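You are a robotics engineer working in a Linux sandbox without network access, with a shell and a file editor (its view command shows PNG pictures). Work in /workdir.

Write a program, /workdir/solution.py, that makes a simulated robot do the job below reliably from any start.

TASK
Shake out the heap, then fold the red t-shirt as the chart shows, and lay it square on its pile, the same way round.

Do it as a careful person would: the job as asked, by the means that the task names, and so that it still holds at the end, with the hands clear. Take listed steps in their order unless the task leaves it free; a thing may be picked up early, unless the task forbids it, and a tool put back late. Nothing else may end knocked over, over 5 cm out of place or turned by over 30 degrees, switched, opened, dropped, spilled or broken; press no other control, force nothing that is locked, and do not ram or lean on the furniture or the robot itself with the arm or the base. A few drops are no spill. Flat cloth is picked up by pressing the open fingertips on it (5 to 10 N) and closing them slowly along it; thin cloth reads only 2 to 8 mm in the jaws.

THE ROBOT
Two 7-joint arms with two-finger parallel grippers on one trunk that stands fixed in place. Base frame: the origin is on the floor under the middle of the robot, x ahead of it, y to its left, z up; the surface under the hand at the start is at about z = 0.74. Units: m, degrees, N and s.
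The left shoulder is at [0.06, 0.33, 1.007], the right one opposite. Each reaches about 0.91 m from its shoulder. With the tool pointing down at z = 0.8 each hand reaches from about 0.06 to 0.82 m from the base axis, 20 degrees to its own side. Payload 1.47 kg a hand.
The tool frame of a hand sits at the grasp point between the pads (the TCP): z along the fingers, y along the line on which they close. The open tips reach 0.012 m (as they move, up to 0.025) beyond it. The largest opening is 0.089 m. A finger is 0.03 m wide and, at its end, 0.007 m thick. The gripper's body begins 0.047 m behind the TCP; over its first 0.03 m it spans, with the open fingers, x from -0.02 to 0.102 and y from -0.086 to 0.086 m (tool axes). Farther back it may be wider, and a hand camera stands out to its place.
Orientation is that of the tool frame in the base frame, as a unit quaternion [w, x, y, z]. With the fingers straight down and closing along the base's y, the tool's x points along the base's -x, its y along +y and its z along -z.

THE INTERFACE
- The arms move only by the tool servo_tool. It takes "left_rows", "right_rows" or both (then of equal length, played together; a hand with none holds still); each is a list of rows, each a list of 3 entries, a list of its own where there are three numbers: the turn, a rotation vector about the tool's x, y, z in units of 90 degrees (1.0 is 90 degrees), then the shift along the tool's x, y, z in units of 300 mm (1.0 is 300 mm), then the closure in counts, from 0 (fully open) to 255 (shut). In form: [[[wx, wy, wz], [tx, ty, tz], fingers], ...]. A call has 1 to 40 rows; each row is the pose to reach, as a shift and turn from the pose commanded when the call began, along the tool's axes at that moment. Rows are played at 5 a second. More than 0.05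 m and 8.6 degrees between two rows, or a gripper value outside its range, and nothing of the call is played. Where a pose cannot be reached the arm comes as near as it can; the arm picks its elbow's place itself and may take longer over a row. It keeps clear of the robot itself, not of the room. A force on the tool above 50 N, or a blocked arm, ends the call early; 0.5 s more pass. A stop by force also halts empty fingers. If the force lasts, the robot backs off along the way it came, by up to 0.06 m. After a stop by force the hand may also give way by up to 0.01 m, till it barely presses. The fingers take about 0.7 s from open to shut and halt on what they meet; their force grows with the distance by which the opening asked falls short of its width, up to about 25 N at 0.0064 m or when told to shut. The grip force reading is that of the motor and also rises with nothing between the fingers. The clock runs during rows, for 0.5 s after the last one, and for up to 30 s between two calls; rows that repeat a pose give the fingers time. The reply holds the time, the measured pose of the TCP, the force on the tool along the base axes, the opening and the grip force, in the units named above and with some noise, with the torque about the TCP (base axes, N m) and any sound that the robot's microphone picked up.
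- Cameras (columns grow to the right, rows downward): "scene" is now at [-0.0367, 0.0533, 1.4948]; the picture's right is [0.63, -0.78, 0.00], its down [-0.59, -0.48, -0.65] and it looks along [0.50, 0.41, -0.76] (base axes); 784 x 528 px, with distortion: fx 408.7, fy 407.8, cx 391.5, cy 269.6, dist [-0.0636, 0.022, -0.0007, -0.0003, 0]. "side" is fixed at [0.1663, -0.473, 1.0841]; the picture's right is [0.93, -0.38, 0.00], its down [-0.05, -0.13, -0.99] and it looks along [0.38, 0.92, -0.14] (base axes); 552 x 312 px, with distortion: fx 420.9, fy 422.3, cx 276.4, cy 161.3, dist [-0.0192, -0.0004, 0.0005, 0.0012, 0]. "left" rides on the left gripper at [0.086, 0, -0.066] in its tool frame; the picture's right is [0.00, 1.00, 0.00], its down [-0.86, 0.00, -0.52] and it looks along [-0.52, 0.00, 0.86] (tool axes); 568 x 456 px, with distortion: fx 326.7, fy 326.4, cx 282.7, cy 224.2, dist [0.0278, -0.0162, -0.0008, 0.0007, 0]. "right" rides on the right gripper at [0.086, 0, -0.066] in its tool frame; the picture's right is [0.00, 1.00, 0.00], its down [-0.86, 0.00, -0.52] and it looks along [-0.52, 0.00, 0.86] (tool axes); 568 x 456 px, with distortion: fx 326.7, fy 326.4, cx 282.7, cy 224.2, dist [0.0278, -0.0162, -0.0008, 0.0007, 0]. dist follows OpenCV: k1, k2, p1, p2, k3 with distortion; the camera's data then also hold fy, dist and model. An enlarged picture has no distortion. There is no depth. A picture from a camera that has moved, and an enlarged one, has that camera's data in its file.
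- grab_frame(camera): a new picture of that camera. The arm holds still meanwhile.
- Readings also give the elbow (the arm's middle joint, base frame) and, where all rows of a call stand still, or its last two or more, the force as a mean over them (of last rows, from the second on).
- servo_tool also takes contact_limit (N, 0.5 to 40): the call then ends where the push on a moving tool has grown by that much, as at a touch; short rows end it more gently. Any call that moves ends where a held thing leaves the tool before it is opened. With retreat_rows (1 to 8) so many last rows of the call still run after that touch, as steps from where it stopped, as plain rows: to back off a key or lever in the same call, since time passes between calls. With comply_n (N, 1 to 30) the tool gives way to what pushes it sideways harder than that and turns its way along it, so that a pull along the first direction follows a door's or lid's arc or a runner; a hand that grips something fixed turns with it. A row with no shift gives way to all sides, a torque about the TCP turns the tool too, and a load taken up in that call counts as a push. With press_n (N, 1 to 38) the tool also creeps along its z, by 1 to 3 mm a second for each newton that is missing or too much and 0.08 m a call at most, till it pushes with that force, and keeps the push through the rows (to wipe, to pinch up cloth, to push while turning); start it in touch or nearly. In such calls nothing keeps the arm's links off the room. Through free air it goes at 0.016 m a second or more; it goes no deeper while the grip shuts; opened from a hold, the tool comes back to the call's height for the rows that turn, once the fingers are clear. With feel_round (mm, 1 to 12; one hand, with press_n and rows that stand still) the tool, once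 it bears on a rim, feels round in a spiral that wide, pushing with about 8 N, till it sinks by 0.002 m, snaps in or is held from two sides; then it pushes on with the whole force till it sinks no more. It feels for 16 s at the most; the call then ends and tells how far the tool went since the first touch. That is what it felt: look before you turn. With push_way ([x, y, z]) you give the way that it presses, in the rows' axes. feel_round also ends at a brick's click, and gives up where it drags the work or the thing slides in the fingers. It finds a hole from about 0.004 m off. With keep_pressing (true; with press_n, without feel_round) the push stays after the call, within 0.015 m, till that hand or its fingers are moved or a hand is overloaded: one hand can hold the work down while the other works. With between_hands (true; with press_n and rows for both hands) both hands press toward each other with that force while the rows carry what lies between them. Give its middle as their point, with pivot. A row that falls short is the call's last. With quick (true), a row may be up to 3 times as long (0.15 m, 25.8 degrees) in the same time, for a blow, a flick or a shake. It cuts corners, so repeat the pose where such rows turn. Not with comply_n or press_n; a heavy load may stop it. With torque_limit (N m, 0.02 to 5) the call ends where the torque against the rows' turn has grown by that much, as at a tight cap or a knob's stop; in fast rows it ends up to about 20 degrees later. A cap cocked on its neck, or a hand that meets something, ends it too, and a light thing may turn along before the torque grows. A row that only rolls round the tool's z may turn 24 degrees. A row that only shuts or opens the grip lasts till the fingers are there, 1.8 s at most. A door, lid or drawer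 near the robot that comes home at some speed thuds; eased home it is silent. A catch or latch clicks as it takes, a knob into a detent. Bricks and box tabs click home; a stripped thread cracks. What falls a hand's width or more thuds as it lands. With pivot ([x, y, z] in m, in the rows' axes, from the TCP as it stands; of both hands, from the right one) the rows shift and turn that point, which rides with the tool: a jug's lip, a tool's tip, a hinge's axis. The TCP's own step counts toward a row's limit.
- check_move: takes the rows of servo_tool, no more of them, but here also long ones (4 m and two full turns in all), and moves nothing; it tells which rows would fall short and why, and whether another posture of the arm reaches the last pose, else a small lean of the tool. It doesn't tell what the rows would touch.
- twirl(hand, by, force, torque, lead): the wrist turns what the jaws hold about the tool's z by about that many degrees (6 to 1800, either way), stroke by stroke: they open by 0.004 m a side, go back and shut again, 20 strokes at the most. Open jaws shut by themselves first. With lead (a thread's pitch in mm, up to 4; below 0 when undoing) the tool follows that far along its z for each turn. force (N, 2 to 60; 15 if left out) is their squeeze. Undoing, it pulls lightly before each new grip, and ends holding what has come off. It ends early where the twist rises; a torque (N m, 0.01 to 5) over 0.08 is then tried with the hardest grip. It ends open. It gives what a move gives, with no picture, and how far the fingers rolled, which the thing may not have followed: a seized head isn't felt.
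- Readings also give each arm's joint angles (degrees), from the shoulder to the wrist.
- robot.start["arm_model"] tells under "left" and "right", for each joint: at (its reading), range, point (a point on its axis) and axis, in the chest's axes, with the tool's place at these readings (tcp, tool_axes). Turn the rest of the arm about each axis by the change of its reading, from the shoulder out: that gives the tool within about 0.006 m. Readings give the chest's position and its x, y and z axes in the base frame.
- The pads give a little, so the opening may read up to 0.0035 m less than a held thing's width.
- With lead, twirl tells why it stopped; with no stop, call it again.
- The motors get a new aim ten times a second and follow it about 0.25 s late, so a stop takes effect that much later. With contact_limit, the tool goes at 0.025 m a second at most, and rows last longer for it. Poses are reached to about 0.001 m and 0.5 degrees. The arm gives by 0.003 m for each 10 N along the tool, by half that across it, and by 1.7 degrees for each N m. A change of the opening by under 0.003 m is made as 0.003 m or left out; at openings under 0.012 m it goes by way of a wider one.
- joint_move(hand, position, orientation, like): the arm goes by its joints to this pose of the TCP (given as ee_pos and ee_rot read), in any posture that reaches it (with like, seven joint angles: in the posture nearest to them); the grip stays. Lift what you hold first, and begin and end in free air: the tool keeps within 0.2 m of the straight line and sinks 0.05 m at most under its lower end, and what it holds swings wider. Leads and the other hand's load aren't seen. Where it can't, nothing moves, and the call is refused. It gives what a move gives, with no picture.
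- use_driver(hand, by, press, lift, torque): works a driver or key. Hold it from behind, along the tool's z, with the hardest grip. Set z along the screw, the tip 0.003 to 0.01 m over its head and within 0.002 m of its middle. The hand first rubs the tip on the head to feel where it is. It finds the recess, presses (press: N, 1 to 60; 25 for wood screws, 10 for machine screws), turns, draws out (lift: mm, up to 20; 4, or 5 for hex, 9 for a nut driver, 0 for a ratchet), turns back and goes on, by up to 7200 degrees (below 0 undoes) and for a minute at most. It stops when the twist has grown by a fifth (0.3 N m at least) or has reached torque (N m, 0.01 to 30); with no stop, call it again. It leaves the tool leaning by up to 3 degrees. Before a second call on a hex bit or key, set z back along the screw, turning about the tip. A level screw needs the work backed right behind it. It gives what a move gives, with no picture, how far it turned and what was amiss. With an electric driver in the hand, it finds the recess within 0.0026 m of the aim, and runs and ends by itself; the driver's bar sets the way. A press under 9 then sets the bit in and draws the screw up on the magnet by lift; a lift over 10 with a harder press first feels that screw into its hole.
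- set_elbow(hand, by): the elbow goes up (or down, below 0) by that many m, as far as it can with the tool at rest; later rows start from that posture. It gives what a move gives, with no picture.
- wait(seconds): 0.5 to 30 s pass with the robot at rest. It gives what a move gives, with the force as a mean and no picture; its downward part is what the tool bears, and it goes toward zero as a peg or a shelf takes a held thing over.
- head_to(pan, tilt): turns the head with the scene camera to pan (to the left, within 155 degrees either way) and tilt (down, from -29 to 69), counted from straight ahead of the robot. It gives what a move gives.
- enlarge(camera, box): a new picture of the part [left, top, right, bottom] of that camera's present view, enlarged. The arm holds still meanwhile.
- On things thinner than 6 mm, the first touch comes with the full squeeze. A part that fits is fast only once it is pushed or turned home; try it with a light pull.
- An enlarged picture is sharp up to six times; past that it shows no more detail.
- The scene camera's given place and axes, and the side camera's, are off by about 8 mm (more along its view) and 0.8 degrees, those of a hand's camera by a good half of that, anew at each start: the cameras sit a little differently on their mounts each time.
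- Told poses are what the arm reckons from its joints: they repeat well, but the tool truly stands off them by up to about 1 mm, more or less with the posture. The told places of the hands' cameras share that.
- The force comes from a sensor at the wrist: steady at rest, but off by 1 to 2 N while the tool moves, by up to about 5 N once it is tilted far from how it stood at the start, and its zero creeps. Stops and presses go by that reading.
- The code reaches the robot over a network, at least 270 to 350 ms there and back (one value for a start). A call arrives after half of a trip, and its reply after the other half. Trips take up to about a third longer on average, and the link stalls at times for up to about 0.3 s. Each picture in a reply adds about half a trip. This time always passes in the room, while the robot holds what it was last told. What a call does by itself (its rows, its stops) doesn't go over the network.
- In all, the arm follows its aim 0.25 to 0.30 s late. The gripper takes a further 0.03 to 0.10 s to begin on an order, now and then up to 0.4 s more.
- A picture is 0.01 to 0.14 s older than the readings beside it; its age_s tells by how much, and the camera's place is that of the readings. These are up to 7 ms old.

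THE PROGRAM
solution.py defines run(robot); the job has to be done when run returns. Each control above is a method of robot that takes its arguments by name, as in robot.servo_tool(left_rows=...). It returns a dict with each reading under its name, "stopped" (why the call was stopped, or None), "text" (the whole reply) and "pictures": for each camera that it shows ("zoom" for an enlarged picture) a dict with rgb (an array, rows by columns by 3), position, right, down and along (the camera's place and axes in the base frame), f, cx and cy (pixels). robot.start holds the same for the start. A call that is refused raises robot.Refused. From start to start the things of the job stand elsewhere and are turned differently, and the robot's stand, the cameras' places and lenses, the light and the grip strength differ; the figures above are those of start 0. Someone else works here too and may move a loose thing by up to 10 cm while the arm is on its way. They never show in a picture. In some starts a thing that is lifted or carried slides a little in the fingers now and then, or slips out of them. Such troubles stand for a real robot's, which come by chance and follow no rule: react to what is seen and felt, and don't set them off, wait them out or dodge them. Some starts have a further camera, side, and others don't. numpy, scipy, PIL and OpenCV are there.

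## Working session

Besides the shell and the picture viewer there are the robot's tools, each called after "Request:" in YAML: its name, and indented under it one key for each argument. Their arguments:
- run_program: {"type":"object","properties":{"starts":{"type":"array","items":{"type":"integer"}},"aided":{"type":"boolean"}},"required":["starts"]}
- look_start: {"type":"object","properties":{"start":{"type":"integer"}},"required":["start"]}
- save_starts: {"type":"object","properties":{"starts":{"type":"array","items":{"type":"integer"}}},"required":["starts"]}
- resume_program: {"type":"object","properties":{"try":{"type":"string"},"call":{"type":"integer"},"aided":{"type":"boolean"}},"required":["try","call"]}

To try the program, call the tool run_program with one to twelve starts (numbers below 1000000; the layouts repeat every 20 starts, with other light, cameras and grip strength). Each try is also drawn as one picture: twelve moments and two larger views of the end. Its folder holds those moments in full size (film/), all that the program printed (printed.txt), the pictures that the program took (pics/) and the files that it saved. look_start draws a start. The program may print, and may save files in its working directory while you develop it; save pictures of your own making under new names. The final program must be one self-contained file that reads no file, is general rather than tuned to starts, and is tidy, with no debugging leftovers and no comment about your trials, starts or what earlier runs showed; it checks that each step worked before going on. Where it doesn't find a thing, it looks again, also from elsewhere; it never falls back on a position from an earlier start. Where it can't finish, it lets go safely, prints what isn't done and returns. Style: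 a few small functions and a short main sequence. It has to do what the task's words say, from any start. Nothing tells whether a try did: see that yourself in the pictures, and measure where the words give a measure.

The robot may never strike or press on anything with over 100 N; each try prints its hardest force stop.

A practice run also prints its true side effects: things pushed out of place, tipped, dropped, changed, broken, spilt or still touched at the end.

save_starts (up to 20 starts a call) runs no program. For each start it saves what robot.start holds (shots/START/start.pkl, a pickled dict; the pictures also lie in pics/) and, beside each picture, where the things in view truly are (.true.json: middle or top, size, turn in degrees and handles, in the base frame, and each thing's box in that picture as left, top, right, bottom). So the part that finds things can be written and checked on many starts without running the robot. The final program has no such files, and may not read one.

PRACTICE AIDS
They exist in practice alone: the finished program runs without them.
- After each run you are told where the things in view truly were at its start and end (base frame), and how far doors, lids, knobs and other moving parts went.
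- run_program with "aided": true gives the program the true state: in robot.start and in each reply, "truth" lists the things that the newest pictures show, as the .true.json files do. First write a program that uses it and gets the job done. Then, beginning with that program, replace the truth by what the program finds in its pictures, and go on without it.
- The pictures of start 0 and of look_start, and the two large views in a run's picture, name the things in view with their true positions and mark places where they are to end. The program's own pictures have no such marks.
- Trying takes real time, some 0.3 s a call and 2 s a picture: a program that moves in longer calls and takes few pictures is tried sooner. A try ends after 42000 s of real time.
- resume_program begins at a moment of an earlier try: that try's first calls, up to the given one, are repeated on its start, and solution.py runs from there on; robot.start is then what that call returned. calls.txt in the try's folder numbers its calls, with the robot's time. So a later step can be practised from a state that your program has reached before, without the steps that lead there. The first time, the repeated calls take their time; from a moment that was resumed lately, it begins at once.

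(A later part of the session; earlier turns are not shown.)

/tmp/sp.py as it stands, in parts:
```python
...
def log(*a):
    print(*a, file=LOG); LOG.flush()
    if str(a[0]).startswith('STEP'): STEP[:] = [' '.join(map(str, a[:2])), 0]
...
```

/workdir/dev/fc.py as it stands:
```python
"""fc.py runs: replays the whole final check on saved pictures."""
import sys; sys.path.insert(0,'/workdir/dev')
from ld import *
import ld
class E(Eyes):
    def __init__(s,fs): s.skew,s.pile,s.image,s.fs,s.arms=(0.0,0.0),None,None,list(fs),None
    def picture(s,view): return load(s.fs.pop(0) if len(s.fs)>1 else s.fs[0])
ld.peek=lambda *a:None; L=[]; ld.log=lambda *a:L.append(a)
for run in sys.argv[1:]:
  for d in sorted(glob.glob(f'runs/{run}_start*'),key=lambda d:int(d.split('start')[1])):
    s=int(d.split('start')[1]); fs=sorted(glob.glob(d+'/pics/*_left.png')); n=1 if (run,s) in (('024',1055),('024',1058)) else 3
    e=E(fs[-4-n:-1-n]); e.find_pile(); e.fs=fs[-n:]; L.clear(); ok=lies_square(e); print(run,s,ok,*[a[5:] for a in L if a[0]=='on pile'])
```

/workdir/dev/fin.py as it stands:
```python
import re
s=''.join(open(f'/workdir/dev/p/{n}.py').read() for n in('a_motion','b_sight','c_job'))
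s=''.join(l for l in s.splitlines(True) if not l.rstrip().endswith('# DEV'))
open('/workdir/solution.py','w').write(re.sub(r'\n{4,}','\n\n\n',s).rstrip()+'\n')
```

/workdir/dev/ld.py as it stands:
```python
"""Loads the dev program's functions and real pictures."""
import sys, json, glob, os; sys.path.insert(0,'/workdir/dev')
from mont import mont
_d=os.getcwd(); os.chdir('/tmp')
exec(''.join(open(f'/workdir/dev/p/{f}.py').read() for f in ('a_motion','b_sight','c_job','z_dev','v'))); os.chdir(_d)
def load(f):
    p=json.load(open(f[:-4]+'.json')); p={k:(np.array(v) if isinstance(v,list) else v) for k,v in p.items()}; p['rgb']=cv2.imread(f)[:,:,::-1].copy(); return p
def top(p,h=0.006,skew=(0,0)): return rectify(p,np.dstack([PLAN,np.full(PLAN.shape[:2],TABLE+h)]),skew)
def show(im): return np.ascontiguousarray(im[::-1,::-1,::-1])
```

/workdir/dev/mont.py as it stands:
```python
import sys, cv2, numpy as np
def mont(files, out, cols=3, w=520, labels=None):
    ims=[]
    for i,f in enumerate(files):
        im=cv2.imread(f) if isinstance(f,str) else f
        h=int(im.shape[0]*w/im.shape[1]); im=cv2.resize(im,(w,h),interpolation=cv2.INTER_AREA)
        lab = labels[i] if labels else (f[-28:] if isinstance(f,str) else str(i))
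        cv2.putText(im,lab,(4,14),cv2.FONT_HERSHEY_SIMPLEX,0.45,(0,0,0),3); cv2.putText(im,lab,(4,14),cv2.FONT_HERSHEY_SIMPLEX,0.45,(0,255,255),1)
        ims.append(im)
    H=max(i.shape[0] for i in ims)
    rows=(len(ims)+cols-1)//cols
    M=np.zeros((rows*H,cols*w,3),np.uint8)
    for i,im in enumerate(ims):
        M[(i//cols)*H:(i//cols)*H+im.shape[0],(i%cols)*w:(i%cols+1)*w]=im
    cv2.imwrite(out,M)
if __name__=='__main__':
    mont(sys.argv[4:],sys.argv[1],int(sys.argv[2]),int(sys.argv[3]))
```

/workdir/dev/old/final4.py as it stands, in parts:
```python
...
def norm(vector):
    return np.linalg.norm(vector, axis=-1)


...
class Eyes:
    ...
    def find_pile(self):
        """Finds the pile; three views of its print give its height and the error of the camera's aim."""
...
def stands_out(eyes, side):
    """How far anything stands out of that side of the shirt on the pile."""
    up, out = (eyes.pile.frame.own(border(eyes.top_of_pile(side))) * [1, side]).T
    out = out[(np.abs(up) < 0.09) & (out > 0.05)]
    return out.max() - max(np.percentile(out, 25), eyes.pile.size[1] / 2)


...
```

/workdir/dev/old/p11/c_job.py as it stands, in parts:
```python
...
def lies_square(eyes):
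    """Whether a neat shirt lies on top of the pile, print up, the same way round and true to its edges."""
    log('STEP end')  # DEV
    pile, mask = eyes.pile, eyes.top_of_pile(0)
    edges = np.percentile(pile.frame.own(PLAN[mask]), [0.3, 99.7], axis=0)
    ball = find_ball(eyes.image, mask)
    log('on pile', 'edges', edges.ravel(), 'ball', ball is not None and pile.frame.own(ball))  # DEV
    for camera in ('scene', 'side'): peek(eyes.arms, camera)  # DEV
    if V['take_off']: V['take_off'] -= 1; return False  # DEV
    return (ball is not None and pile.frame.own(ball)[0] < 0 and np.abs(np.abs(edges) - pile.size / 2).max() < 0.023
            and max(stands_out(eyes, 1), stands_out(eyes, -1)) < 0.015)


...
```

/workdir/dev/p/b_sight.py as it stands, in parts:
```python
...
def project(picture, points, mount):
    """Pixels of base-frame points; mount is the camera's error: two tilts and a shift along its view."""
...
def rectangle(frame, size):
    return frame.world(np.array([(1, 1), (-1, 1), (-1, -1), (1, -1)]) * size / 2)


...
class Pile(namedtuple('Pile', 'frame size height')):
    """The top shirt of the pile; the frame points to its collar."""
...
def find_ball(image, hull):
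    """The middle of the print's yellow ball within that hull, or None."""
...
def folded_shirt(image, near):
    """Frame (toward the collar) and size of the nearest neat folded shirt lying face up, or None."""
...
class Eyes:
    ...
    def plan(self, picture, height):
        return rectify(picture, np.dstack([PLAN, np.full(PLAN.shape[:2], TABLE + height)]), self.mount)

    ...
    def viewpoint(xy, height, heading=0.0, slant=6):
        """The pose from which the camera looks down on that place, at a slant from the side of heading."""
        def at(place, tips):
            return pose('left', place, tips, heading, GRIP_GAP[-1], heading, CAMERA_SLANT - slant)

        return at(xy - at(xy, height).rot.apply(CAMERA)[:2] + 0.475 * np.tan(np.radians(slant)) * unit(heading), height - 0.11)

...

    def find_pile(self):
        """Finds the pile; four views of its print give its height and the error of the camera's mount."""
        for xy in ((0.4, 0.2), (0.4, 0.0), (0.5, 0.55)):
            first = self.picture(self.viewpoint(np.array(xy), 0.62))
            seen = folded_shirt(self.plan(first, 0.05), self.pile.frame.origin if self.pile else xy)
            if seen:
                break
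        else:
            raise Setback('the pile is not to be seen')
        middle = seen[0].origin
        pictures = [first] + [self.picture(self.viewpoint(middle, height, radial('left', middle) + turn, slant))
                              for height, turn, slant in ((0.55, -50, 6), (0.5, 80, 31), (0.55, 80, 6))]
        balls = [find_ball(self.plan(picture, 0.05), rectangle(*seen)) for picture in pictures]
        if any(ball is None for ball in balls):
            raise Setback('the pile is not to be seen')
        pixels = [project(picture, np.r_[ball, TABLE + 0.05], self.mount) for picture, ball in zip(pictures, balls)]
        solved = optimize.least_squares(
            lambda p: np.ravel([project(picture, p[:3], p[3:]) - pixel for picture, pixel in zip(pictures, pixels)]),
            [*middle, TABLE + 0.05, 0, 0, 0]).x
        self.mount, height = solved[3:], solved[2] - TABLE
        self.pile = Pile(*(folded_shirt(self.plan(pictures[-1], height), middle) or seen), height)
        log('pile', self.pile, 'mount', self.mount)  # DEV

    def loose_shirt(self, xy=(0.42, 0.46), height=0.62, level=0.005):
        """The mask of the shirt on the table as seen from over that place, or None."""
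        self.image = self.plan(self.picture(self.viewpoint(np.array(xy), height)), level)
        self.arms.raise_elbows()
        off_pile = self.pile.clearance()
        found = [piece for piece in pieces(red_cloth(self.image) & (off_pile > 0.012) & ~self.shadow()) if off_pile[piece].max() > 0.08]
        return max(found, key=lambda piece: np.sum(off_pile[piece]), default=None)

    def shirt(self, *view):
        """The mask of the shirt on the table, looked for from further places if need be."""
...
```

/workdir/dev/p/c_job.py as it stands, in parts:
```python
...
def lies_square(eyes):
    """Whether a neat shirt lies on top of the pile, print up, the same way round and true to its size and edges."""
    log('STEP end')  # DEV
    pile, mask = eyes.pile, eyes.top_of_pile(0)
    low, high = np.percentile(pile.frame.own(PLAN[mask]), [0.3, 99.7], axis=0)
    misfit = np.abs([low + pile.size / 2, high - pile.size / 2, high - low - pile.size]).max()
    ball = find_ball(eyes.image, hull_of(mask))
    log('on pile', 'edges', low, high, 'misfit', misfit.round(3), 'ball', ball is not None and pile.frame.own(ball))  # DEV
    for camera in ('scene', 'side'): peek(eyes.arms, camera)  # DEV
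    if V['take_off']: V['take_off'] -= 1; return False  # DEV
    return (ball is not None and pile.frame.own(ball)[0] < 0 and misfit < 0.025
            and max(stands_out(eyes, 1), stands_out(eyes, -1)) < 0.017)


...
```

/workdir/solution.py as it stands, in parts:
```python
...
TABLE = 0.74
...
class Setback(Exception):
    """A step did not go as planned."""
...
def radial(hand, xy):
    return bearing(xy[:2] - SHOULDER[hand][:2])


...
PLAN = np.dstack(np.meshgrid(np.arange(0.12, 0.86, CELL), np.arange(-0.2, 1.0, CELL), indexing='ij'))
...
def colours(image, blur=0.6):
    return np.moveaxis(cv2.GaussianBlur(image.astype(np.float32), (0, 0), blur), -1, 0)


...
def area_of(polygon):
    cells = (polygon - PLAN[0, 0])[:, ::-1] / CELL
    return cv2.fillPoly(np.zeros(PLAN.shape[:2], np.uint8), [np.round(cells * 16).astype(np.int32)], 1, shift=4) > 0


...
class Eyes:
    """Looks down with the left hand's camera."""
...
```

Request:
run_program:
  starts: [312,316,311,308,300,314,207,221,315,303]

```text
start 312: the program ran to its end; ended at 18 s after 10 calls; force stops 0; side effects: none; picture: runs/027_start312/film.png
truly, at the start (base frame, m): red t-shirt middle [0.437, 0.416, 0.772], its own corners (two of the hem, then the upper outer ends) [[0.516, 0.421, 0.741], [0.444, 0.412, 0.741], [0.387, 0.514, 0.741], [0.492, 0.339, 0.741]], the middle of its top edge [0.353, 0.438, 0.745], 20% lying open; folded red t-shirt middle [0.395, 0.065, 0.779], turned -92.0 degrees; folded red t-shirt middle [0.405, 0.066, 0.758], turned -95.0 degrees; shirt board middle [0.4, 0.07, 0.746], turned -93.0 degrees
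truly, at the end (base frame, m): red t-shirt middle [0.437, 0.416, 0.772], its own corners (two of the hem, then the upper outer ends) [[0.516, 0.421, 0.741], [0.444, 0.412, 0.741], [0.387, 0.514, 0.741], [0.492, 0.339, 0.741]], the middle of its top edge [0.353, 0.438, 0.745], 20% lying open; folded red t-shirt middle [0.395, 0.065, 0.779], turned -92.0 degrees; folded red t-shirt middle [0.405, 0.066, 0.758], turned -95.0 degrees; shirt board middle [0.4, 0.07, 0.746], turned -93.0 degrees
h 39.7 size [216.4 179.7] mount [-5.7  9.2 22.8] at [0.3968 0.0675] -3.4 t 17.1 [20.1, -8.6, 27.0, 91.1, -20.9, 96.0, 87.5]

start 316: the program ran to its end; ended at 18 s after 10 calls; force stops 0; side effects: none; picture: runs/027_start316/film.png
truly, at the start (base frame, m): red t-shirt middle [0.443, 0.434, 0.772], its own corners (two of the hem, then the upper outer ends) [[0.364, 0.43, 0.741], [0.436, 0.439, 0.741], [0.492, 0.336, 0.741], [0.388, 0.511, 0.741]], the middle of its top edge [0.527, 0.412, 0.745], 20% lying open; folded red t-shirt middle [0.357, 0.061, 0.779], turned -100.0 degrees; folded red t-shirt middle [0.366, 0.058, 0.758], turned -103.0 degrees; shirt board middle [0.363, 0.064, 0.746], turned -101.0 degrees
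truly, at the end (base frame, m): red t-shirt middle [0.443, 0.434, 0.772], its own corners (two of the hem, then the upper outer ends) [[0.364, 0.43, 0.741], [0.436, 0.439, 0.741], [0.492, 0.336, 0.741], [0.388, 0.511, 0.741]], the middle of its top edge [0.527, 0.412, 0.745], 20% lying open; folded red t-shirt middle [0.357, 0.061, 0.779], turned -100.0 degrees; folded red t-shirt middle [0.366, 0.058, 0.758], turned -103.0 degrees; shirt board middle [0.363, 0.064, 0.746], turned -101.0 degrees
h 44.6 size [216.2 178.9] mount [ 1.5  4.7 11.2] at [0.3564 0.0611] -9.7 t 17.1 [15.6, -15.5, 33.0, 96.6, -16.8, 94.9, 84.4]

start 311: the program ran to its end; ended at 17 s after 10 calls; force stops 0; side effects: none; picture: runs/027_start311/film.png
truly, at the start (base frame, m): red t-shirt middle [0.443, 0.434, 0.772], its own corners (two of the hem, then the upper outer ends) [[0.364, 0.43, 0.741], [0.436, 0.439, 0.741], [0.492, 0.336, 0.741], [0.388, 0.511, 0.741]], the middle of its top edge [0.527, 0.412, 0.745], 20% lying open; folded red t-shirt middle [0.381, 0.058, 0.779], turned -99.0 degrees; folded red t-shirt middle [0.39, 0.055, 0.758], turned -102.0 degrees; shirt board middle [0.386, 0.062, 0.746], turned -101.0 degrees
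truly, at the end (base frame, m): red t-shirt middle [0.443, 0.434, 0.772], its own corners (two of the hem, then the upper outer ends) [[0.364, 0.43, 0.741], [0.436, 0.439, 0.741], [0.492, 0.336, 0.741], [0.388, 0.511, 0.741]], the middle of its top edge [0.527, 0.412, 0.745], 20% lying open; folded red t-shirt middle [0.381, 0.058, 0.779], turned -99.0 degrees; folded red t-shirt middle [0.39, 0.055, 0.758], turned -102.0 degrees; shirt board middle [0.386, 0.062, 0.746], turned -101.0 degrees
h 42.1 size [217.5 180.9] mount [ 1.5 10.2 10.4] at [0.3802 0.0591] -9.4 t 16.8 [17.8, -11.9, 30.2, 94.1, -19.1, 94.9, 86.3]

start 308: the program ran to its end; ended at 18 s after 10 calls; force stops 0; side effects: none; picture: runs/027_start308/film.png
truly, at the start (base frame, m): red t-shirt middle [0.437, 0.416, 0.772], its own corners (two of the hem, then the upper outer ends) [[0.516, 0.421, 0.741], [0.444, 0.412, 0.741], [0.387, 0.514, 0.741], [0.492, 0.339, 0.741]], the middle of its top edge [0.353, 0.438, 0.745], 20% lying open; folded red t-shirt middle [0.482, 0.078, 0.779], turned -101.0 degrees; folded red t-shirt middle [0.491, 0.076, 0.758], turned -104.0 degrees; shirt board middle [0.488, 0.081, 0.746], turned -102.0 degrees
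truly, at the end (base frame, m): red t-shirt middle [0.437, 0.416, 0.772], its own corners (two of the hem, then the upper outer ends) [[0.516, 0.421, 0.741], [0.444, 0.412, 0.741], [0.387, 0.514, 0.741], [0.492, 0.339, 0.741]], the middle of its top edge [0.353, 0.438, 0.745], 20% lying open; folded red t-shirt middle [0.482, 0.078, 0.779], turned -101.0 degrees; folded red t-shirt middle [0.491, 0.076, 0.758], turned -104.0 degrees
h 44.7 size [218.4 180.9] mount [ -7.2  -7.3 -17.3] at [0.4825 0.0804] -10.7 t 17.1 [33.7, 7.4, 9.5, 74.1, -26.5, 98.8, 89.1]

start 300: the program ran to its end; ended at 18 s after 10 calls; force stops 0; side effects: none; picture: runs/027_start300/film.png
truly, at the start (base frame, m): red t-shirt middle [0.443, 0.434, 0.772], its own corners (two of the hem, then the upper outer ends) [[0.364, 0.43, 0.741], [0.436, 0.439, 0.741], [0.492, 0.336, 0.741], [0.388, 0.511, 0.741]], the middle of its top edge [0.527, 0.412, 0.745], 20% lying open; folded red t-shirt middle [0.465, 0.06, 0.779], turned -86.0 degrees; folded red t-shirt middle [0.477, 0.067, 0.758], turned -89.0 degrees; shirt board middle [0.47, 0.065, 0.746], turned -87.0 degrees
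truly, at the end (base frame, m): red t-shirt middle [0.443, 0.434, 0.772], its own corners (two of the hem, then the upper outer ends) [[0.364, 0.43, 0.741], [0.436, 0.439, 0.741], [0.492, 0.336, 0.741], [0.388, 0.511, 0.741]], the middle of its top edge [0.527, 0.412, 0.745], 20% lying open; folded red t-shirt middle [0.465, 0.06, 0.779], turned -86.0 degrees; folded red t-shirt middle [0.477, 0.067, 0.758], turned -89.0 degrees; shirt board middle [0.47, 0.065, 0.746], turned -87.0 degrees
h 41.7 size [217.6 179.8] mount [ -2.7   4.1 -10.4] at [0.4677 0.0616] 3.4 t 17.7 [32.6, 5.3, 13.5, 76.8, -26.6, 98.2, 89.6]

start 314: the program ran to its end; ended at 18 s after 10 calls; force stops 0; side effects: none; picture: runs/027_start314/film.png
truly, at the start (base frame, m): red t-shirt middle [0.443, 0.434, 0.772], its own corners (two of the hem, then the upper outer ends) [[0.364, 0.43, 0.741], [0.436, 0.439, 0.741], [0.492, 0.336, 0.741], [0.388, 0.511, 0.741]], the middle of its top edge [0.527, 0.412, 0.745], 20% lying open; folded red t-shirt middle [0.419, 0.039, 0.779], turned -87.0 degrees; folded red t-shirt middle [0.43, 0.045, 0.758], turned -90.0 degrees; shirt board middle [0.424, 0.044, 0.746], turned -88.0 degrees
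truly, at the end (base frame, m): red t-shirt middle [0.443, 0.434, 0.772], its own corners (two of the hem, then the upper outer ends) [[0.364, 0.43, 0.741], [0.436, 0.439, 0.741], [0.492, 0.336, 0.741], [0.388, 0.511, 0.741]], the middle of its top edge [0.527, 0.412, 0.745], 20% lying open; folded red t-shirt middle [0.419, 0.039, 0.779], turned -87.0 degrees; folded red t-shirt middle [0.43, 0.045, 0.758], turned -90.0 degrees; shirt board middle [0.424, 0.044, 0.746], turned -88.0 degrees
h 40.7 size [218.  180.9] mount [ 3.2  5.5 -5.4] at [0.4209 0.041 ] 2.3 t 17.1 [29.5, -2.1, 20.8, 85.0, -24.4, 97.3, 89.2]

start 207: the program ran to its end; ended at 18 s after 10 calls; force stops 0; side effects: none; picture: runs/027_start207/film.png
truly, at the start (base frame, m): red t-shirt middle [0.443, 0.434, 0.772], its own corners (two of the hem, then the upper outer ends) [[0.364, 0.43, 0.741], [0.436, 0.439, 0.741], [0.492, 0.336, 0.741], [0.388, 0.511, 0.741]], the middle of its top edge [0.527, 0.412, 0.745], 20% lying open; folded red t-shirt middle [0.456, 0.071, 0.779], turned -63.0 degrees; folded red t-shirt middle [0.463, 0.076, 0.758], turned -66.0 degrees; shirt board middle [0.458, 0.077, 0.746], turned -65.0 degrees
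truly, at the end (base frame, m): red t-shirt middle [0.443, 0.434, 0.772], its own corners (two of the hem, then the upper outer ends) [[0.364, 0.43, 0.741], [0.436, 0.439, 0.741], [0.492, 0.336, 0.741], [0.388, 0.511, 0.741]], the middle of its top edge [0.527, 0.412, 0.745], 20% lying open; folded red t-shirt middle [0.456, 0.071, 0.779], turned -63.0 degrees; folded red t-shirt middle [0.463, 0.076, 0.758], turned -66.0 degrees
h 41.7 size [218.7 179.4] mount [ 0.5 10.1 11.3] at [0.4574 0.0718] 25.9 t 17.0 [30.6, 2.7, 14.9, 79.8, -26.1, 98.4, 89.5]

start 221: the program ran to its end; ended at 19 s after 10 calls; force stops 0; side effects: none; picture: runs/027_start221/film.png
truly, at the start (base frame, m): red t-shirt middle [0.443, 0.434, 0.772], its own corners (two of the hem, then the upper outer ends) [[0.364, 0.43, 0.741], [0.436, 0.439, 0.741], [0.492, 0.336, 0.741], [0.388, 0.511, 0.741]], the middle of its top edge [0.527, 0.412, 0.745], 20% lying open; folded red t-shirt middle [0.392, 0.055, 0.779], turned -74.0 degrees; folded red t-shirt middle [0.402, 0.067, 0.758], turned -77.0 degrees; shirt board middle [0.396, 0.061, 0.746], turned -75.0 degrees
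truly, at the end (base frame, m): red t-shirt middle [0.443, 0.434, 0.772], its own corners (two of the hem, then the upper outer ends) [[0.364, 0.43, 0.741], [0.436, 0.439, 0.741], [0.492, 0.336, 0.741], [0.388, 0.511, 0.741]], the middle of its top edge [0.527, 0.412, 0.745], 20% lying open; folded red t-shirt middle [0.392, 0.055, 0.779], turned -74.0 degrees; folded red t-shirt middle [0.402, 0.067, 0.758], turned -77.0 degrees; shirt board middle [0.396, 0.061, 0.746], turned -75.0 degrees
h 40.8 size [219.  179.4] mount [-5.9 -4.5  9.5] at [0.3935 0.0574] 15.5 t 17.9 [23.1, -6.8, 26.7, 89.7, -22.1, 96.2, 88.2]

start 315: the program ran to its end; ended at 18 s after 10 calls; force stops 0; side effects: none; picture: runs/027_start315/film.png
truly, at the start (base frame, m): red t-shirt middle [0.437, 0.416, 0.772], its own corners (two of the hem, then the upper outer ends) [[0.516, 0.421, 0.741], [0.444, 0.412, 0.741], [0.387, 0.514, 0.741], [0.492, 0.339, 0.741]], the middle of its top edge [0.353, 0.438, 0.745], 20% lying open; folded red t-shirt middle [0.495, 0.072, 0.779], turned -90.0 degrees; folded red t-shirt middle [0.505, 0.075, 0.758], turned -93.0 degrees; shirt board middle [0.501, 0.076, 0.746], turned -91.0 degrees
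truly, at the end (base frame, m): red t-shirt middle [0.437, 0.416, 0.772], its own corners (two of the hem, then the upper outer ends) [[0.516, 0.421, 0.741], [0.444, 0.412, 0.741], [0.387, 0.514, 0.741], [0.492, 0.339, 0.741]], the middle of its top edge [0.353, 0.438, 0.745], 20% lying open; folded red t-shirt middle [0.495, 0.072, 0.779], turned -90.0 degrees; folded red t-shirt middle [0.505, 0.075, 0.758], turned -93.0 degrees
h 42.4 size [220.4 181. ] mount [-6.   0.8  1.1] at [0.4968 0.0728] -0.8 t 17.5 [38.6, 13.7, 3.8, 65.8, -26.3, 100.3, 87.4]

start 303: the program ran to its end; ended at 19 s after 10 calls; force stops 0; side effects: none; picture: runs/027_start303/film.png
truly, at the start (base frame, m): red t-shirt middle [0.437, 0.416, 0.772], its own corners (two of the hem, then the upper outer ends) [[0.516, 0.421, 0.741], [0.444, 0.412, 0.741], [0.387, 0.514, 0.741], [0.492, 0.339, 0.741]], the middle of its top edge [0.353, 0.438, 0.745], 20% lying open; folded red t-shirt middle [0.352, 0.03, 0.779], turned -89.0 degrees; folded red t-shirt middle [0.362, 0.034, 0.758], turned -92.0 degrees; shirt board middle [0.358, 0.035, 0.746], turned -90.0 degrees
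truly, at the end (base frame, m): red t-shirt middle [0.437, 0.416, 0.772], its own corners (two of the hem, then the upper outer ends) [[0.516, 0.421, 0.741], [0.444, 0.412, 0.741], [0.387, 0.514, 0.741], [0.492, 0.339, 0.741]], the middle of its top edge [0.353, 0.438, 0.745], 20% lying open; folded red t-shirt middle [0.352, 0.03, 0.779], turned -89.0 degrees; folded red t-shirt middle [0.362, 0.034, 0.758], turned -92.0 degrees; shirt board middle [0.358, 0.035, 0.746], turned -90.0 degrees
h 44.3 size [217.3 178. ] mount [-11.2   5.3   2.6] at [0.3526 0.031 ] 0.0 t 18.1 [21.9, -11.0, 30.9, 93.1, -19.4, 95.1, 86.4]
```

```bash
cd /workdir && cat > dev/rs.py <<'EOF'
"""rs.py run: residuals of the pile fit."""
import sys; sys.path.insert(0,'/workdir/dev')
from ld import *
import ld
class E(Eyes):
    def __init__(s,fs): s.mount,s.pile,s.image,s.fs=np.zeros(3),None,None,list(fs)
    def picture(s,view): return load(s.fs.pop(0))
ls=optimize.least_squares
def spy(*a,**k):
    r=ls(*a,**k); print('  res',r.fun.round(2),round(float(norm(r.fun)),2),end=' '); return r
optimize.least_squares=spy
ims=[];labs=[]
for d in sorted(glob.glob(f'runs/{sys.argv[1]}_start*')):
    fs=[f for f in sorted(glob.glob(d+'/pics/*_left.png')) if '000_' not in f]; e=E(fs[:4]); print(d[-3:],end=''); e.find_pile(); print(round(e.pile.height*1000,1))
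    ims.append(cv2.imread(fs[2])); labs.append(d[-3:])
mont(ims,'dev/m1.png',5,320,labs)
EOF
python3 dev/rs.py 027
cat > /tmp/so_old.py <<'EOF'
import sys,glob,json,cv2,numpy as np
exec(open('/workdir/dev/old/final4.py').read())
def load(f):
    p=json.load(open(f[:-4]+'.json')); p={k:(np.array(v) if isinstance(v,list) else v) for k,v in p.items()}; p['rgb']=cv2.imread(f)[:,:,::-1].copy(); return p
class E(Eyes):
    def __init__(s,fs): s.skew,s.pile,s.image,s.fs=(0.0,0.0),None,None,list(fs)
    def picture(s,view): return load(s.fs.pop(0))
for run in ('025','026'):
  for d in sorted(glob.glob(f'/workdir/runs/{run}_start*')):
    fs=sorted(glob.glob(d+'/pics/*_left.png')); e=E(fs[-7:-4]); e.find_pile(); e.fs=fs[-2:]
    print(d[-3:],round(stands_out(e,1)*1000,1),round(stands_out(e,-1)*1000,1),end=' | ')
EOF
python3 /tmp/so_old.py; echo; grep -l "STEP take_off" runs/*/log.txt
```

```text
207  res [ 0.    0.01 -0.01 -0.    0.13 -0.   -0.12 -0.01] 0.18 41.7
221  res [ 0.01  0.2  -0.04 -0.06 -0.22  0.01  0.25 -0.16] 0.43 40.8
300  res [-0.08 -0.13  0.06  0.03  0.1  -0.01 -0.07  0.11] 0.23 41.7
303  res [-0.04  0.26 -0.04 -0.08  0.06  0.01  0.01 -0.19] 0.34 44.3
308  res [ 0.41  0.47 -0.26 -0.08 -0.2   0.01  0.05 -0.4 ] 0.81 44.7
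311  res [ 0.01  0.18 -0.03 -0.06 -0.42  0.01  0.44 -0.13] 0.65 42.1
312  res [-0.06 -0.58  0.15  0.18 -0.26 -0.03  0.18  0.43] 0.83 39.7
314  res [ 0.04  0.19 -0.05 -0.05 -0.08  0.01  0.09 -0.15] 0.29 40.7
315  res [-0.2  -0.24  0.14  0.03 -0.25  0.02  0.31  0.18] 0.56 42.4
316  res [-0.08  0.4  -0.05 -0.14 -0.49  0.03  0.6  -0.3 ] 0.94 44.6
300 1.4 6.3 | 301 3.5 4.2 | 302 6.9 1.6 | 303 8.0 8.0 | 304 8.6 5.1 | 305 12.8 10.3 | 306 1.6 11.2 | 307 2.3 2.8 | 308 2.2 5.6 | 309 4.1 3.7 | 310 2.7 11.1 | 311 5.4 5.8 | 312 6.4 3.5 | 313 3.9 5.2 | 314 2.1 5.6 | 315 2.4 15.6 | 316 5.5 12.7 | 317 2.2 3.6 | 318 3.2 8.0 | 319 6.7 6.7 | 321 8.5 3.2 | 325 2.1 2.9 | 327 7.8 10.0 | 331 7.5 9.6 | 
runs/013_start58/log.txt
runs/015_start67/log.txt
runs/016_start81/log.txt
runs/016_start85/log.txt
runs/016_start87/log.txt
runs/016_start88/log.txt
runs/016_start89/log.txt
runs/016_start91/log.txt
runs/016_start94/log.txt
runs/016_start96/log.txt
runs/017_start102/log.txt
runs/017_start109/log.txt
runs/017_start114/log.txt
runs/018_start1001/log.txt
runs/018_start1009/log.txt
```

```bash
cd /workdir && for f in $(grep -l "STEP take_off" runs/*/log.txt); do echo "== $f $(tail -1 $(dirname $f)/calls.txt | cut -c1-30)"; grep -E "^STEP|^SETBACK|^on pile|^MISSED" $f | cut -c1-38 | awk '{printf "%s; ", $0}' | sed 's/STEP //g; s/{[^;]*//g; s/Frame[^;]*//g'; echo; done
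```

```text
== runs/013_start58/log.txt 186 401.9 s joint_move
shake_by_ends0 ; shake_by_ends1 ; lay_by_hem2 ; side 1 ; side -1 ; hem fold; packet; turn; end; on pile edges [-0.123 -0.104  0.118  0; take_off; SETBACK the shirt is not on its pile; trail0 ; shake_by_ends1 ; turn_round2 ; shake_by_ends3 ; 
== runs/015_start67/log.txt 153 339.3 s grab_frame
shake_by_ends0 ; lay_by_hem1 ; side 1 ; side -1 ; hem fold; packet; turn; end; on pile edges [-0.11  -0.115  0.115  0; take_off; SETBACK the shirt is not on its pile; trail0 ; shake_by_ends1 ; shake_by_ends2 ; shake_by_ends3 ; SETBACK shake_by_ends the cloth is not; trail4 ; 
== runs/016_start81/log.txt 240 503.3 s grab_frame
shake_by_ends0 ; lay_by_hem1 ; side 1 ; side -1 ; hem fold; packet; turn; end; on pile edges [-0.106 -0.089  0.116  0; take_off; trail0 ; shake_by_ends1 ; shake_by_ends2 ; shake_by_ends3 ; shake_by_ends4 ; shake_by_ends5 ; trail6 ; shake_by_ends7 ; shake_by_ends8 ; shake_by_ends9 ; 
== runs/016_start85/log.txt 234 496.4 s grab_frame
shake_by_ends0 ; lay_by_hem1 ; side 1 ; side -1 ; hem fold; packet; turn; end; on pile edges [-0.128 -0.084  0.106  0; take_off; trail0 ; shake_by_ends1 ; shake_by_ends2 ; shake_by_ends3 ; shake_by_ends4 ; SETBACK shake_by_ends stopped in row 1; trail5 ; shake_by_ends6 ; shake_by_ends7 ; shake_by_ends8 ; 
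== runs/016_start87/log.txt 248 543.8 s grab_frame
shake_by_ends0 ; lay_by_hem1 ; side 1 ; side -1 ; hem fold; SETBACK hem_to_collar stopped in row 8; packet; turn; end; on pile edges [-0.106 -0.095  0.118  0; take_off; trail0 ; shake_by_ends1 ; shake_by_ends2 ; shake_by_ends3 ; shake_by_ends4 ; shake_by_ends5 ; SETBACK shake_by_ends stopped in row 9; trail6 ; shake_by_ends7 ; shake_by_ends8 ; turn_round9 ; 
== runs/016_start88/log.txt 223 491.0 s grab_frame
shake_by_ends0 ; turn_round1 ; lay_by_hem2 ; side 1 ; side -1 ; hem fold; packet; turn; end; on pile edges [-0.112 -0.096  0.119  0; take_off; trail0 ; shake_by_ends1 ; shake_by_ends2 ; lay_by_hem3 ; lay_by_hem4 ; trail5 ; shake_by_ends6 ; 
== runs/016_start89/log.txt 221 499.3 s grab_frame
shake_by_ends0 ; lay_by_hem1 ; side 1 ; side -1 ; hem fold; packet; turn; end; on pile edges [-0.112 -0.092  0.124  0; take_off; trail0 ; shake_by_ends1 ; SETBACK shake_by_ends stopped in row 4; shake_by_ends2 ; shake_by_ends3 ; SETBACK shake_by_ends stopped in row 4; trail4 ; shake_by_ends5 ; shake_by_ends6 ; turn_round7 ; 
== runs/016_start91/log.txt 239 513.7 s grab_frame
shake_by_ends0 ; lay_by_hem1 ; side 1 ; side -1 ; hem fold; packet; turn; end; on pile edges [-0.109 -0.098  0.111  0; take_off; trail0 ; shake_by_ends1 ; shake_by_ends2 ; shake_by_ends3 ; shake_by_ends4 ; shake_by_ends5 ; trail6 ; shake_by_ends7 ; turn_round8 ; 
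== runs/016_start94/log.txt 251 535.9 s grab_frame
shake_by_ends0 ; lay_by_hem1 ; side 1 ; side -1 ; hem fold; packet; turn; end; on pile edges [-0.109 -0.086  0.119  0; take_off; trail0 ; shake_by_ends1 ; shake_by_ends2 ; shake_by_ends3 ; shake_by_ends4 ; shake_by_ends5 ; trail6 ; shake_by_ends7 ; shake_by_ends8 ; turn_round9 ; 
== runs/016_start96/log.txt 234 510.5 s grab_frame
shake_by_ends0 ; lay_by_hem1 ; side 1 ; side -1 ; MISSED ['left'] Pinch(gap=0.03, depth=; hem fold; packet; turn; end; on pile edges [-0.106 -0.087  0.12   0; take_off; trail0 ; shake_by_ends1 ; shake_by_ends2 ; shake_by_ends3 ; shake_by_ends4 ; lay_by_hem5 ; lay_by_hem6 ; trail7 ; shake_by_ends8 ; shake_by_ends9 ; 
== runs/017_start102/log.txt 243 553.1 s grab_frame
shake_by_ends0 ; lay_by_hem1 ; side 1 ; side -1 ; hem fold; SETBACK hem_to_collar stopped in row 7; packet; turn; end; on pile edges [-0.104 -0.091  0.114  0; take_off; trail0 ; shake_by_ends1 ; shake_by_ends2 ; shake_by_ends3 ; shake_by_ends4 ; trail5 ; shake_by_ends6 ; trail7 ; shake_by_ends8 ; turn_round9 ; 
== runs/017_start109/log.txt 236 532.1 s grab_frame
shake_by_ends0 ; lay_by_hem1 ; side 1 ; side -1 ; hem fold; packet; turn; end; on pile edges [-0.108 -0.093  0.115  0; take_off; trail0 ; shake_by_ends1 ; shake_by_ends2 ; shake_by_ends3 ; shake_by_ends4 ; trail5 ; shake_by_ends6 ; shake_by_ends7 ; turn_round8 ; 
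== runs/017_start114/log.txt 287 614.6 s grab_frame
shake_by_ends0 ; lay_by_hem1 ; side 1 ; side -1 ; hem fold; packet; turn; end; on pile edges [-0.105 -0.085  0.121  0; take_off; trail0 ; shake_by_ends1 ; shake_by_ends2 ; trail3 ; shake_by_ends4 ; trail5 ; shake_by_ends6 ; lay_by_hem7 ; side 1 ; side -1 ; hem fold; packet; turn; end; on pile edges [-0.112 -0.09   0.122  0; 
== runs/018_start1001/log.txt 152 311.0 s grab_frame
shake_by_ends19 ; lay_by_hem51 ; side 1 ; side -1 ; hem fold 0.812; packet; turn; end; on pile edges [-0.124 -0.107  0.12   0; take_off; trail261 ; shake_by_ends284 ; 
== runs/018_start1009/log.txt 147 303.3 s grab_frame
shake_by_ends19 ; lay_by_hem51 ; side 1 ; side -1 ; hem fold 0.835; packet; turn; end; on pile edges [-0.133 -0.099  0.115  0; take_off; trail257 ; shake_by_ends277 ; 
```

```bash
cd /workdir && python3 - <<'EOF'
f='dev/p/b_sight.py'; s=open(f).read()
a=s.index("    def find_pile(self):"); b=s.index("    def loose_shirt(")
s=s[:a]+'''    def find_pile(self):
        """Finds and measures the pile, looking from further places if need be."""
        for xy in ((0.4, 0.2), (0.4, 0.0), (0.5, 0.55)):
            first = self.picture(self.viewpoint(np.array(xy), 0.62))
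            seen = folded_shirt(self.plan(first, 0.05), self.pile.frame.origin if self.pile else xy)
            if seen and self.measure_pile(first, seen):
                return
        raise Setback('the pile is not to be seen')

    def measure_pile(self, first, seen):
        """Four views of the pile's print give its height and the error of the camera's mount; tells whether they agree."""
        middle = seen[0].origin
        pictures = [first] + [self.picture(self.viewpoint(middle, height, radial('left', middle) + turn, slant))
                              for height, turn, slant in ((0.55, -50, 6), (0.5, 80, 31), (0.55, 80, 6))]
        balls = [find_ball(self.plan(picture, 0.05), rectangle(*seen)) for picture in pictures]
        if any(ball is None for ball in balls):
            return False
        pixels = [project(picture, np.r_[ball, TABLE + 0.05], self.mount) for picture, ball in zip(pictures, balls)]

        def misses(p):
            """In pixels; the last entry keeps the camera's shift small where the views tell little about it."""
            return np.append([project(picture, p[:3], p[3:]) - pixel for picture, pixel in zip(pictures, pixels)], 20 * p[5])

        fit = optimize.least_squares(misses, [*middle, TABLE + 0.05, 0, 0, 0])
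        if norm(fit.fun) > 4:
            return False
        self.mount, height = fit.x[3:], fit.x[2] - TABLE
        self.pile = Pile(*(folded_shirt(self.plan(pictures[-1], height), middle) or seen), height)
        log('pile', self.pile, 'mount', self.mount)  # DEV
        return True

'''+s[b:]
open(f,'w').write(s)
f='dev/p/c_job.py'; s=open(f).read()
assert s.count("stands_out(eyes, -1)) < 0.017)")==1
open(f,'w').write(s.replace("stands_out(eyes, -1)) < 0.017)","stands_out(eyes, -1)) < 0.015)"))
EOF
python3 dev/fin.py; python3 dev/rs.py 027; python3 -m pyflakes solution.py 2>&1 | head; grep -n "skew\|DEV\|log(" solution.py; diff dev/old/final4.py solution.py | grep -c '^[<>]'; grep -ln "skew" dev/*.py; sed -n 1,40p dev/mock.py | cut -c1-200
```

```text
207  res [-0.03  0.02  0.   -0.02  0.14  0.01 -0.11 -0.02  0.22] 0.28 41.9
221  res [-0.02  0.2  -0.03 -0.07 -0.21  0.03  0.26 -0.16  0.18] 0.46 40.9
300  res [-0.06 -0.14  0.05  0.04  0.09 -0.02 -0.08  0.12 -0.2 ] 0.31 41.5
303  res [-0.05  0.26 -0.04 -0.08  0.07  0.01  0.01 -0.19  0.05] 0.35 44.4
308  res [ 0.45  0.44 -0.27 -0.06 -0.22 -0.02  0.03 -0.37 -0.33] 0.88 44.3
311  res [-0.02  0.18 -0.02 -0.06 -0.41  0.02  0.45 -0.13  0.2 ] 0.68 42.2
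312  res [-0.14 -0.59  0.18  0.16 -0.24  0.01  0.21  0.42  0.43] 0.94 40.0
314  res [ 0.06  0.19 -0.06 -0.05 -0.09 -0.    0.08 -0.14 -0.1 ] 0.3 40.6
315  res [-0.21 -0.23  0.14  0.03 -0.25  0.03  0.32  0.17  0.02] 0.56 42.5
316  res [-0.11  0.39 -0.03 -0.15 -0.48  0.05  0.62 -0.3   0.22] 0.97 44.7
python3.13: No module named pyflakes
74
dev/cw.py
dev/fc.py
dev/fs.py
dev/ld.py
dev/ln.py
dev/rp2.py
dev/sc.py
"""Stand-in robot + cloth + cameras for development."""
import sys, os, pickle, json, runpy, time, numpy as np, cv2
sys.path.insert(0,'/workdir/dev')
from kin import *
from cloth import *
from scipy.spatial.transform import Slerp
H=('left','right')
GS=[0,80,130,170,210,255]
ext=lambda g:float(np.interp(g,GS,[0.0122,0.0208,0.0237,0.0249,0.0253,0.0245])); opn=lambda g:float(np.interp(g,GS,[0.089,0.061,0.0435,0.0296,0.0155,0]))
g_of=lambda o:float(np.interp(-o,[-0.089,-0.061,-0.0435,-0.0296,-0.0155,0],GS))
def rz(a): return Rot.from_euler('z',a,degrees=True).as_matrix()
def texture():
    t=np.zeros((2,450,480,3),np.uint8); t[:]=(178,52,46); px=lambda p:np.int32(np.round(np.array(p)*[1000,-1000]+[240,10]))
    for k in (0,1):
        cv2.line(t[k],px((-.15,-.407)),px((.15,-.407)),(150,40,38),2); cv2.ellipse(t[k],px((0,0)),(62,55 if k==0 else 30),0,0,180,(150,40,38),2)
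    cv2.fillPoly(t[0],[px([(-.023,-.085),(.023,-.085),(.01,-.137),(-.01,-.137)])],(225,210,195)); cv2.circle(t[0],px((0,-.147)),11,(205,165,50),-1)
    cv2.putText(t[0],'JUNIORS',px((-.042,-.192)),0,0.66,(220,195,180),3); return t
TEX=texture()
BOXT=i32([[0,1,3],[0,3,2],[4,5,7],[4,7,6],[0,1,5],[0,5,4],[2,3,7],[2,7,6],[0,2,6],[0,6,4],[1,3,7],[1,7,5]]); BOXV=np.array([[x,y,z] for z in(-1,1) for y in(-1,1) for x in(-1,1)],float)
def heap(c,seed):
    rng=np.random.default_rng(seed); X=c.P*[1,1,c.h*0.55]+[0,0.17,0.003]; like=seed<100
    if seed>=200:
        if seed%2: X=X*[-1,1,-1]+[0,0,0.006]
        return (X+[0,0.04,0])@rz(-105).T+[0.02,0.05,0]
    if seed%2 and not like: X=X*[-1,1,-1]+[0,0,0.006]
    c.set(X+ORG); c.boxes([]); go=lambda n:[c.advance() for _ in range(n)]
    if like:
        ks=[np.linalg.norm(c.P[:,:2]-[k*0.2,-0.146+rng.uniform(-.02,.02)],axis=1)<0.016 for k in(-1,1)]
        for v,n in (((-0.01,0,0.3),120),((0,0,0),40),((-0.005,0.02,-0.3),112)):
            for k,m in zip((-1,1),ks): c.w[m]=0; c.kv[m,:3]=np.array(v)*[k,1,1]
            go(n)
    else:
        k=np.linalg.norm(c.P[:,:2]-[rng.uniform(-.1,.1),rng.uniform(-.3,-.1)],axis=1)<0.012; c.w[k]=0
        for v,n in ((0.3,110),(-0.25,100)): c.kv[k,2]=v; go(n)
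    c.w[:]=1; c.kv[:]=0; go(100)
    X=c.X-ORG; X[:,:2]-=X[:,:2].mean(0); return X@rz(120).T
class Refused(Exception): pass
class Mock:
    Refused=Refused
    def __init__(s,i,seed=0,turn=None,state=None,slip=0,**kw):
```

View /workdir/dev/m1.png

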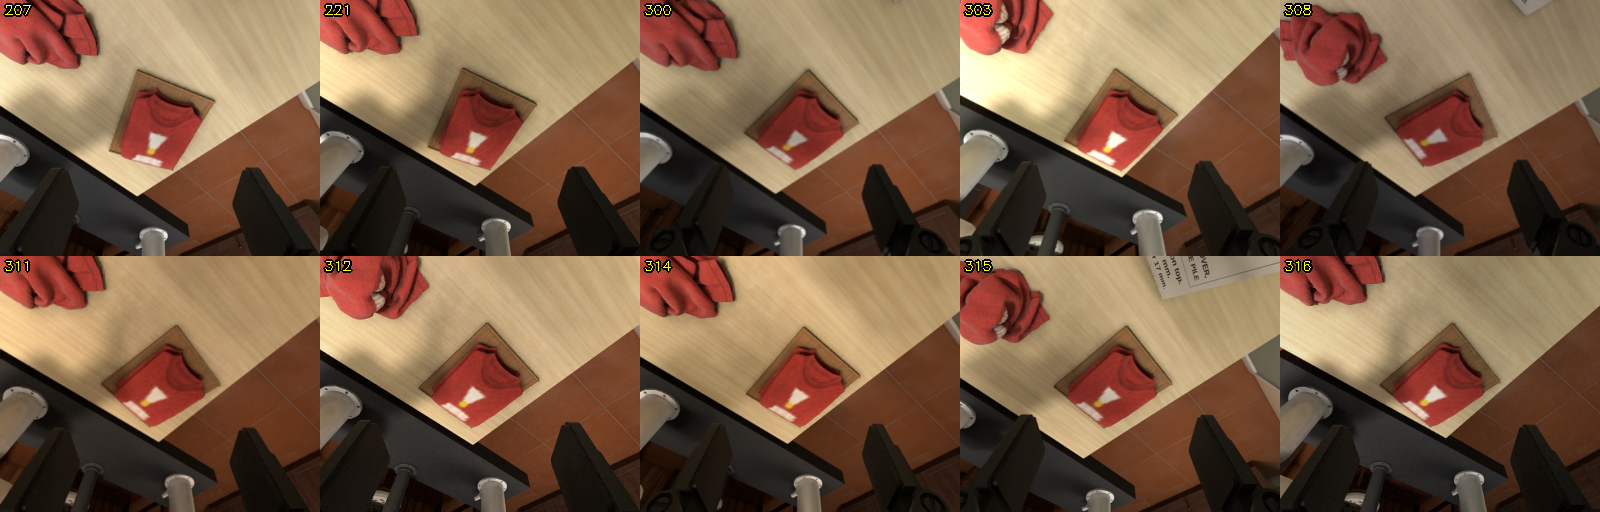

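```bash
cd /workdir && cat > /tmp/mg.py <<'EOF'
import sys; sys.path.insert(0,'/workdir/dev')
from ld import *
e=Eyes(None)
for d in sorted(glob.glob('runs/027_start*')):
    fs=[f for f in sorted(glob.glob(d+'/pics/*_left.png')) if '000_' not in f]; P=[load(f) for f in fs[:4]]; seen=folded_shirt(e.plan(P[0],0.05),np.array([0.4,0.2])); out=[]
    for p in P:
        g,b=colours(e.plan(p,0.05),1.0)[1:]; y=(g-b)*ndimage.binary_erosion(area_of(rectangle(*seen)),iterations=7); k=np.unravel_index(np.argmax(y),y.shape)
        ball=(y>0.6*y[k])&(norm(PLAN-PLAN[k])<0.025); other=y[norm(PLAN-PLAN[k])>0.025].max()
        out.append(f"{(g[k]-10)/b[k]:.2f} n{ball.sum()} o{other/y[k]:.2f}")
    print(d[-3:],' | '.join(out))
EOF
python3 /tmp/mg.py; grep -n "project(\|rectify(\|folded_shirt(" solution.py; python3 -c "import ast;ast.parse(open('/workdir/solution.py').read())"; tail -5 solution.py; cp solution.py dev/old/final5.py
sed -i 's/s\.skew,s\.pile/s.mount,s.pile/; s/=(0\.0,0\.0),None,None,list(fs)/=np.zeros(3),None,None,list(fs)/; s/e\.skew/e.mount/g; s/fs\[-7:-4\]/fs[-8:-4]/; s/fs\[-4-n:-1-n\]/fs[-5-n:-1-n]/' dev/fs.py dev/fc.py; sed -i 's/skew=(0,0)/skew=(0,0,0)/' dev/ld.py
```

```text
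207 2.86 n95 o0.33 | 2.89 n96 o0.30 | 2.72 n92 o0.19 | 2.85 n97 o0.29
221 3.19 n92 o0.27 | 3.05 n94 o0.25 | 2.89 n90 o0.21 | 3.10 n95 o0.24
300 3.00 n79 o0.28 | 2.94 n87 o0.25 | 2.79 n81 o0.16 | 2.99 n86 o0.21
303 2.98 n89 o0.23 | 2.97 n94 o0.34 | 2.46 n93 o0.21 | 2.75 n99 o0.25
308 2.99 n83 o0.21 | 2.82 n83 o0.26 | 2.73 n79 o0.26 | 2.83 n85 o0.25
311 3.22 n96 o0.28 | 3.20 n99 o0.32 | 3.02 n94 o0.25 | 3.24 n97 o0.27
312 3.07 n96 o0.28 | 3.03 n101 o0.32 | 2.93 n94 o0.26 | 3.06 n96 o0.23
314 3.23 n90 o0.28 | 3.22 n94 o0.30 | 2.99 n90 o0.24 | 3.26 n91 o0.31
315 3.18 n90 o0.29 | 3.06 n95 o0.26 | 3.00 n87 o0.20 | 3.09 n93 o0.20
316 3.10 n91 o0.24 | 3.05 n95 o0.26 | 2.85 n92 o0.19 | 3.04 n95 o0.22
203:def project(picture, points, mount):
213:def rectify(picture, points, mount):
214:    pixels = project(picture, points, mount).astype(np.float32)
347:def folded_shirt(image, near):
367:        return rectify(picture, np.dstack([PLAN, np.full(PLAN.shape[:2], TABLE + height)]), self.mount)
387:            seen = folded_shirt(self.plan(first, 0.05), self.pile.frame.origin if self.pile else xy)
400:        pixels = [project(picture, np.r_[ball, TABLE + 0.05], self.mount) for picture, ball in zip(pictures, balls)]
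404:            return np.append([project(picture, p[:3], p[3:]) - pixel for picture, pixel in zip(pictures, pixels)], 20 * p[5])
410:        self.pile = Pile(*(folded_shirt(self.plan(pictures[-1], height), middle) or seen), height)
            trouble = why
            put_down(arms)
        if arms.state['time'] > PATIENCE / 2:
            break
    print('Not done: the shirt does not lie folded on its pile;', trouble)
```

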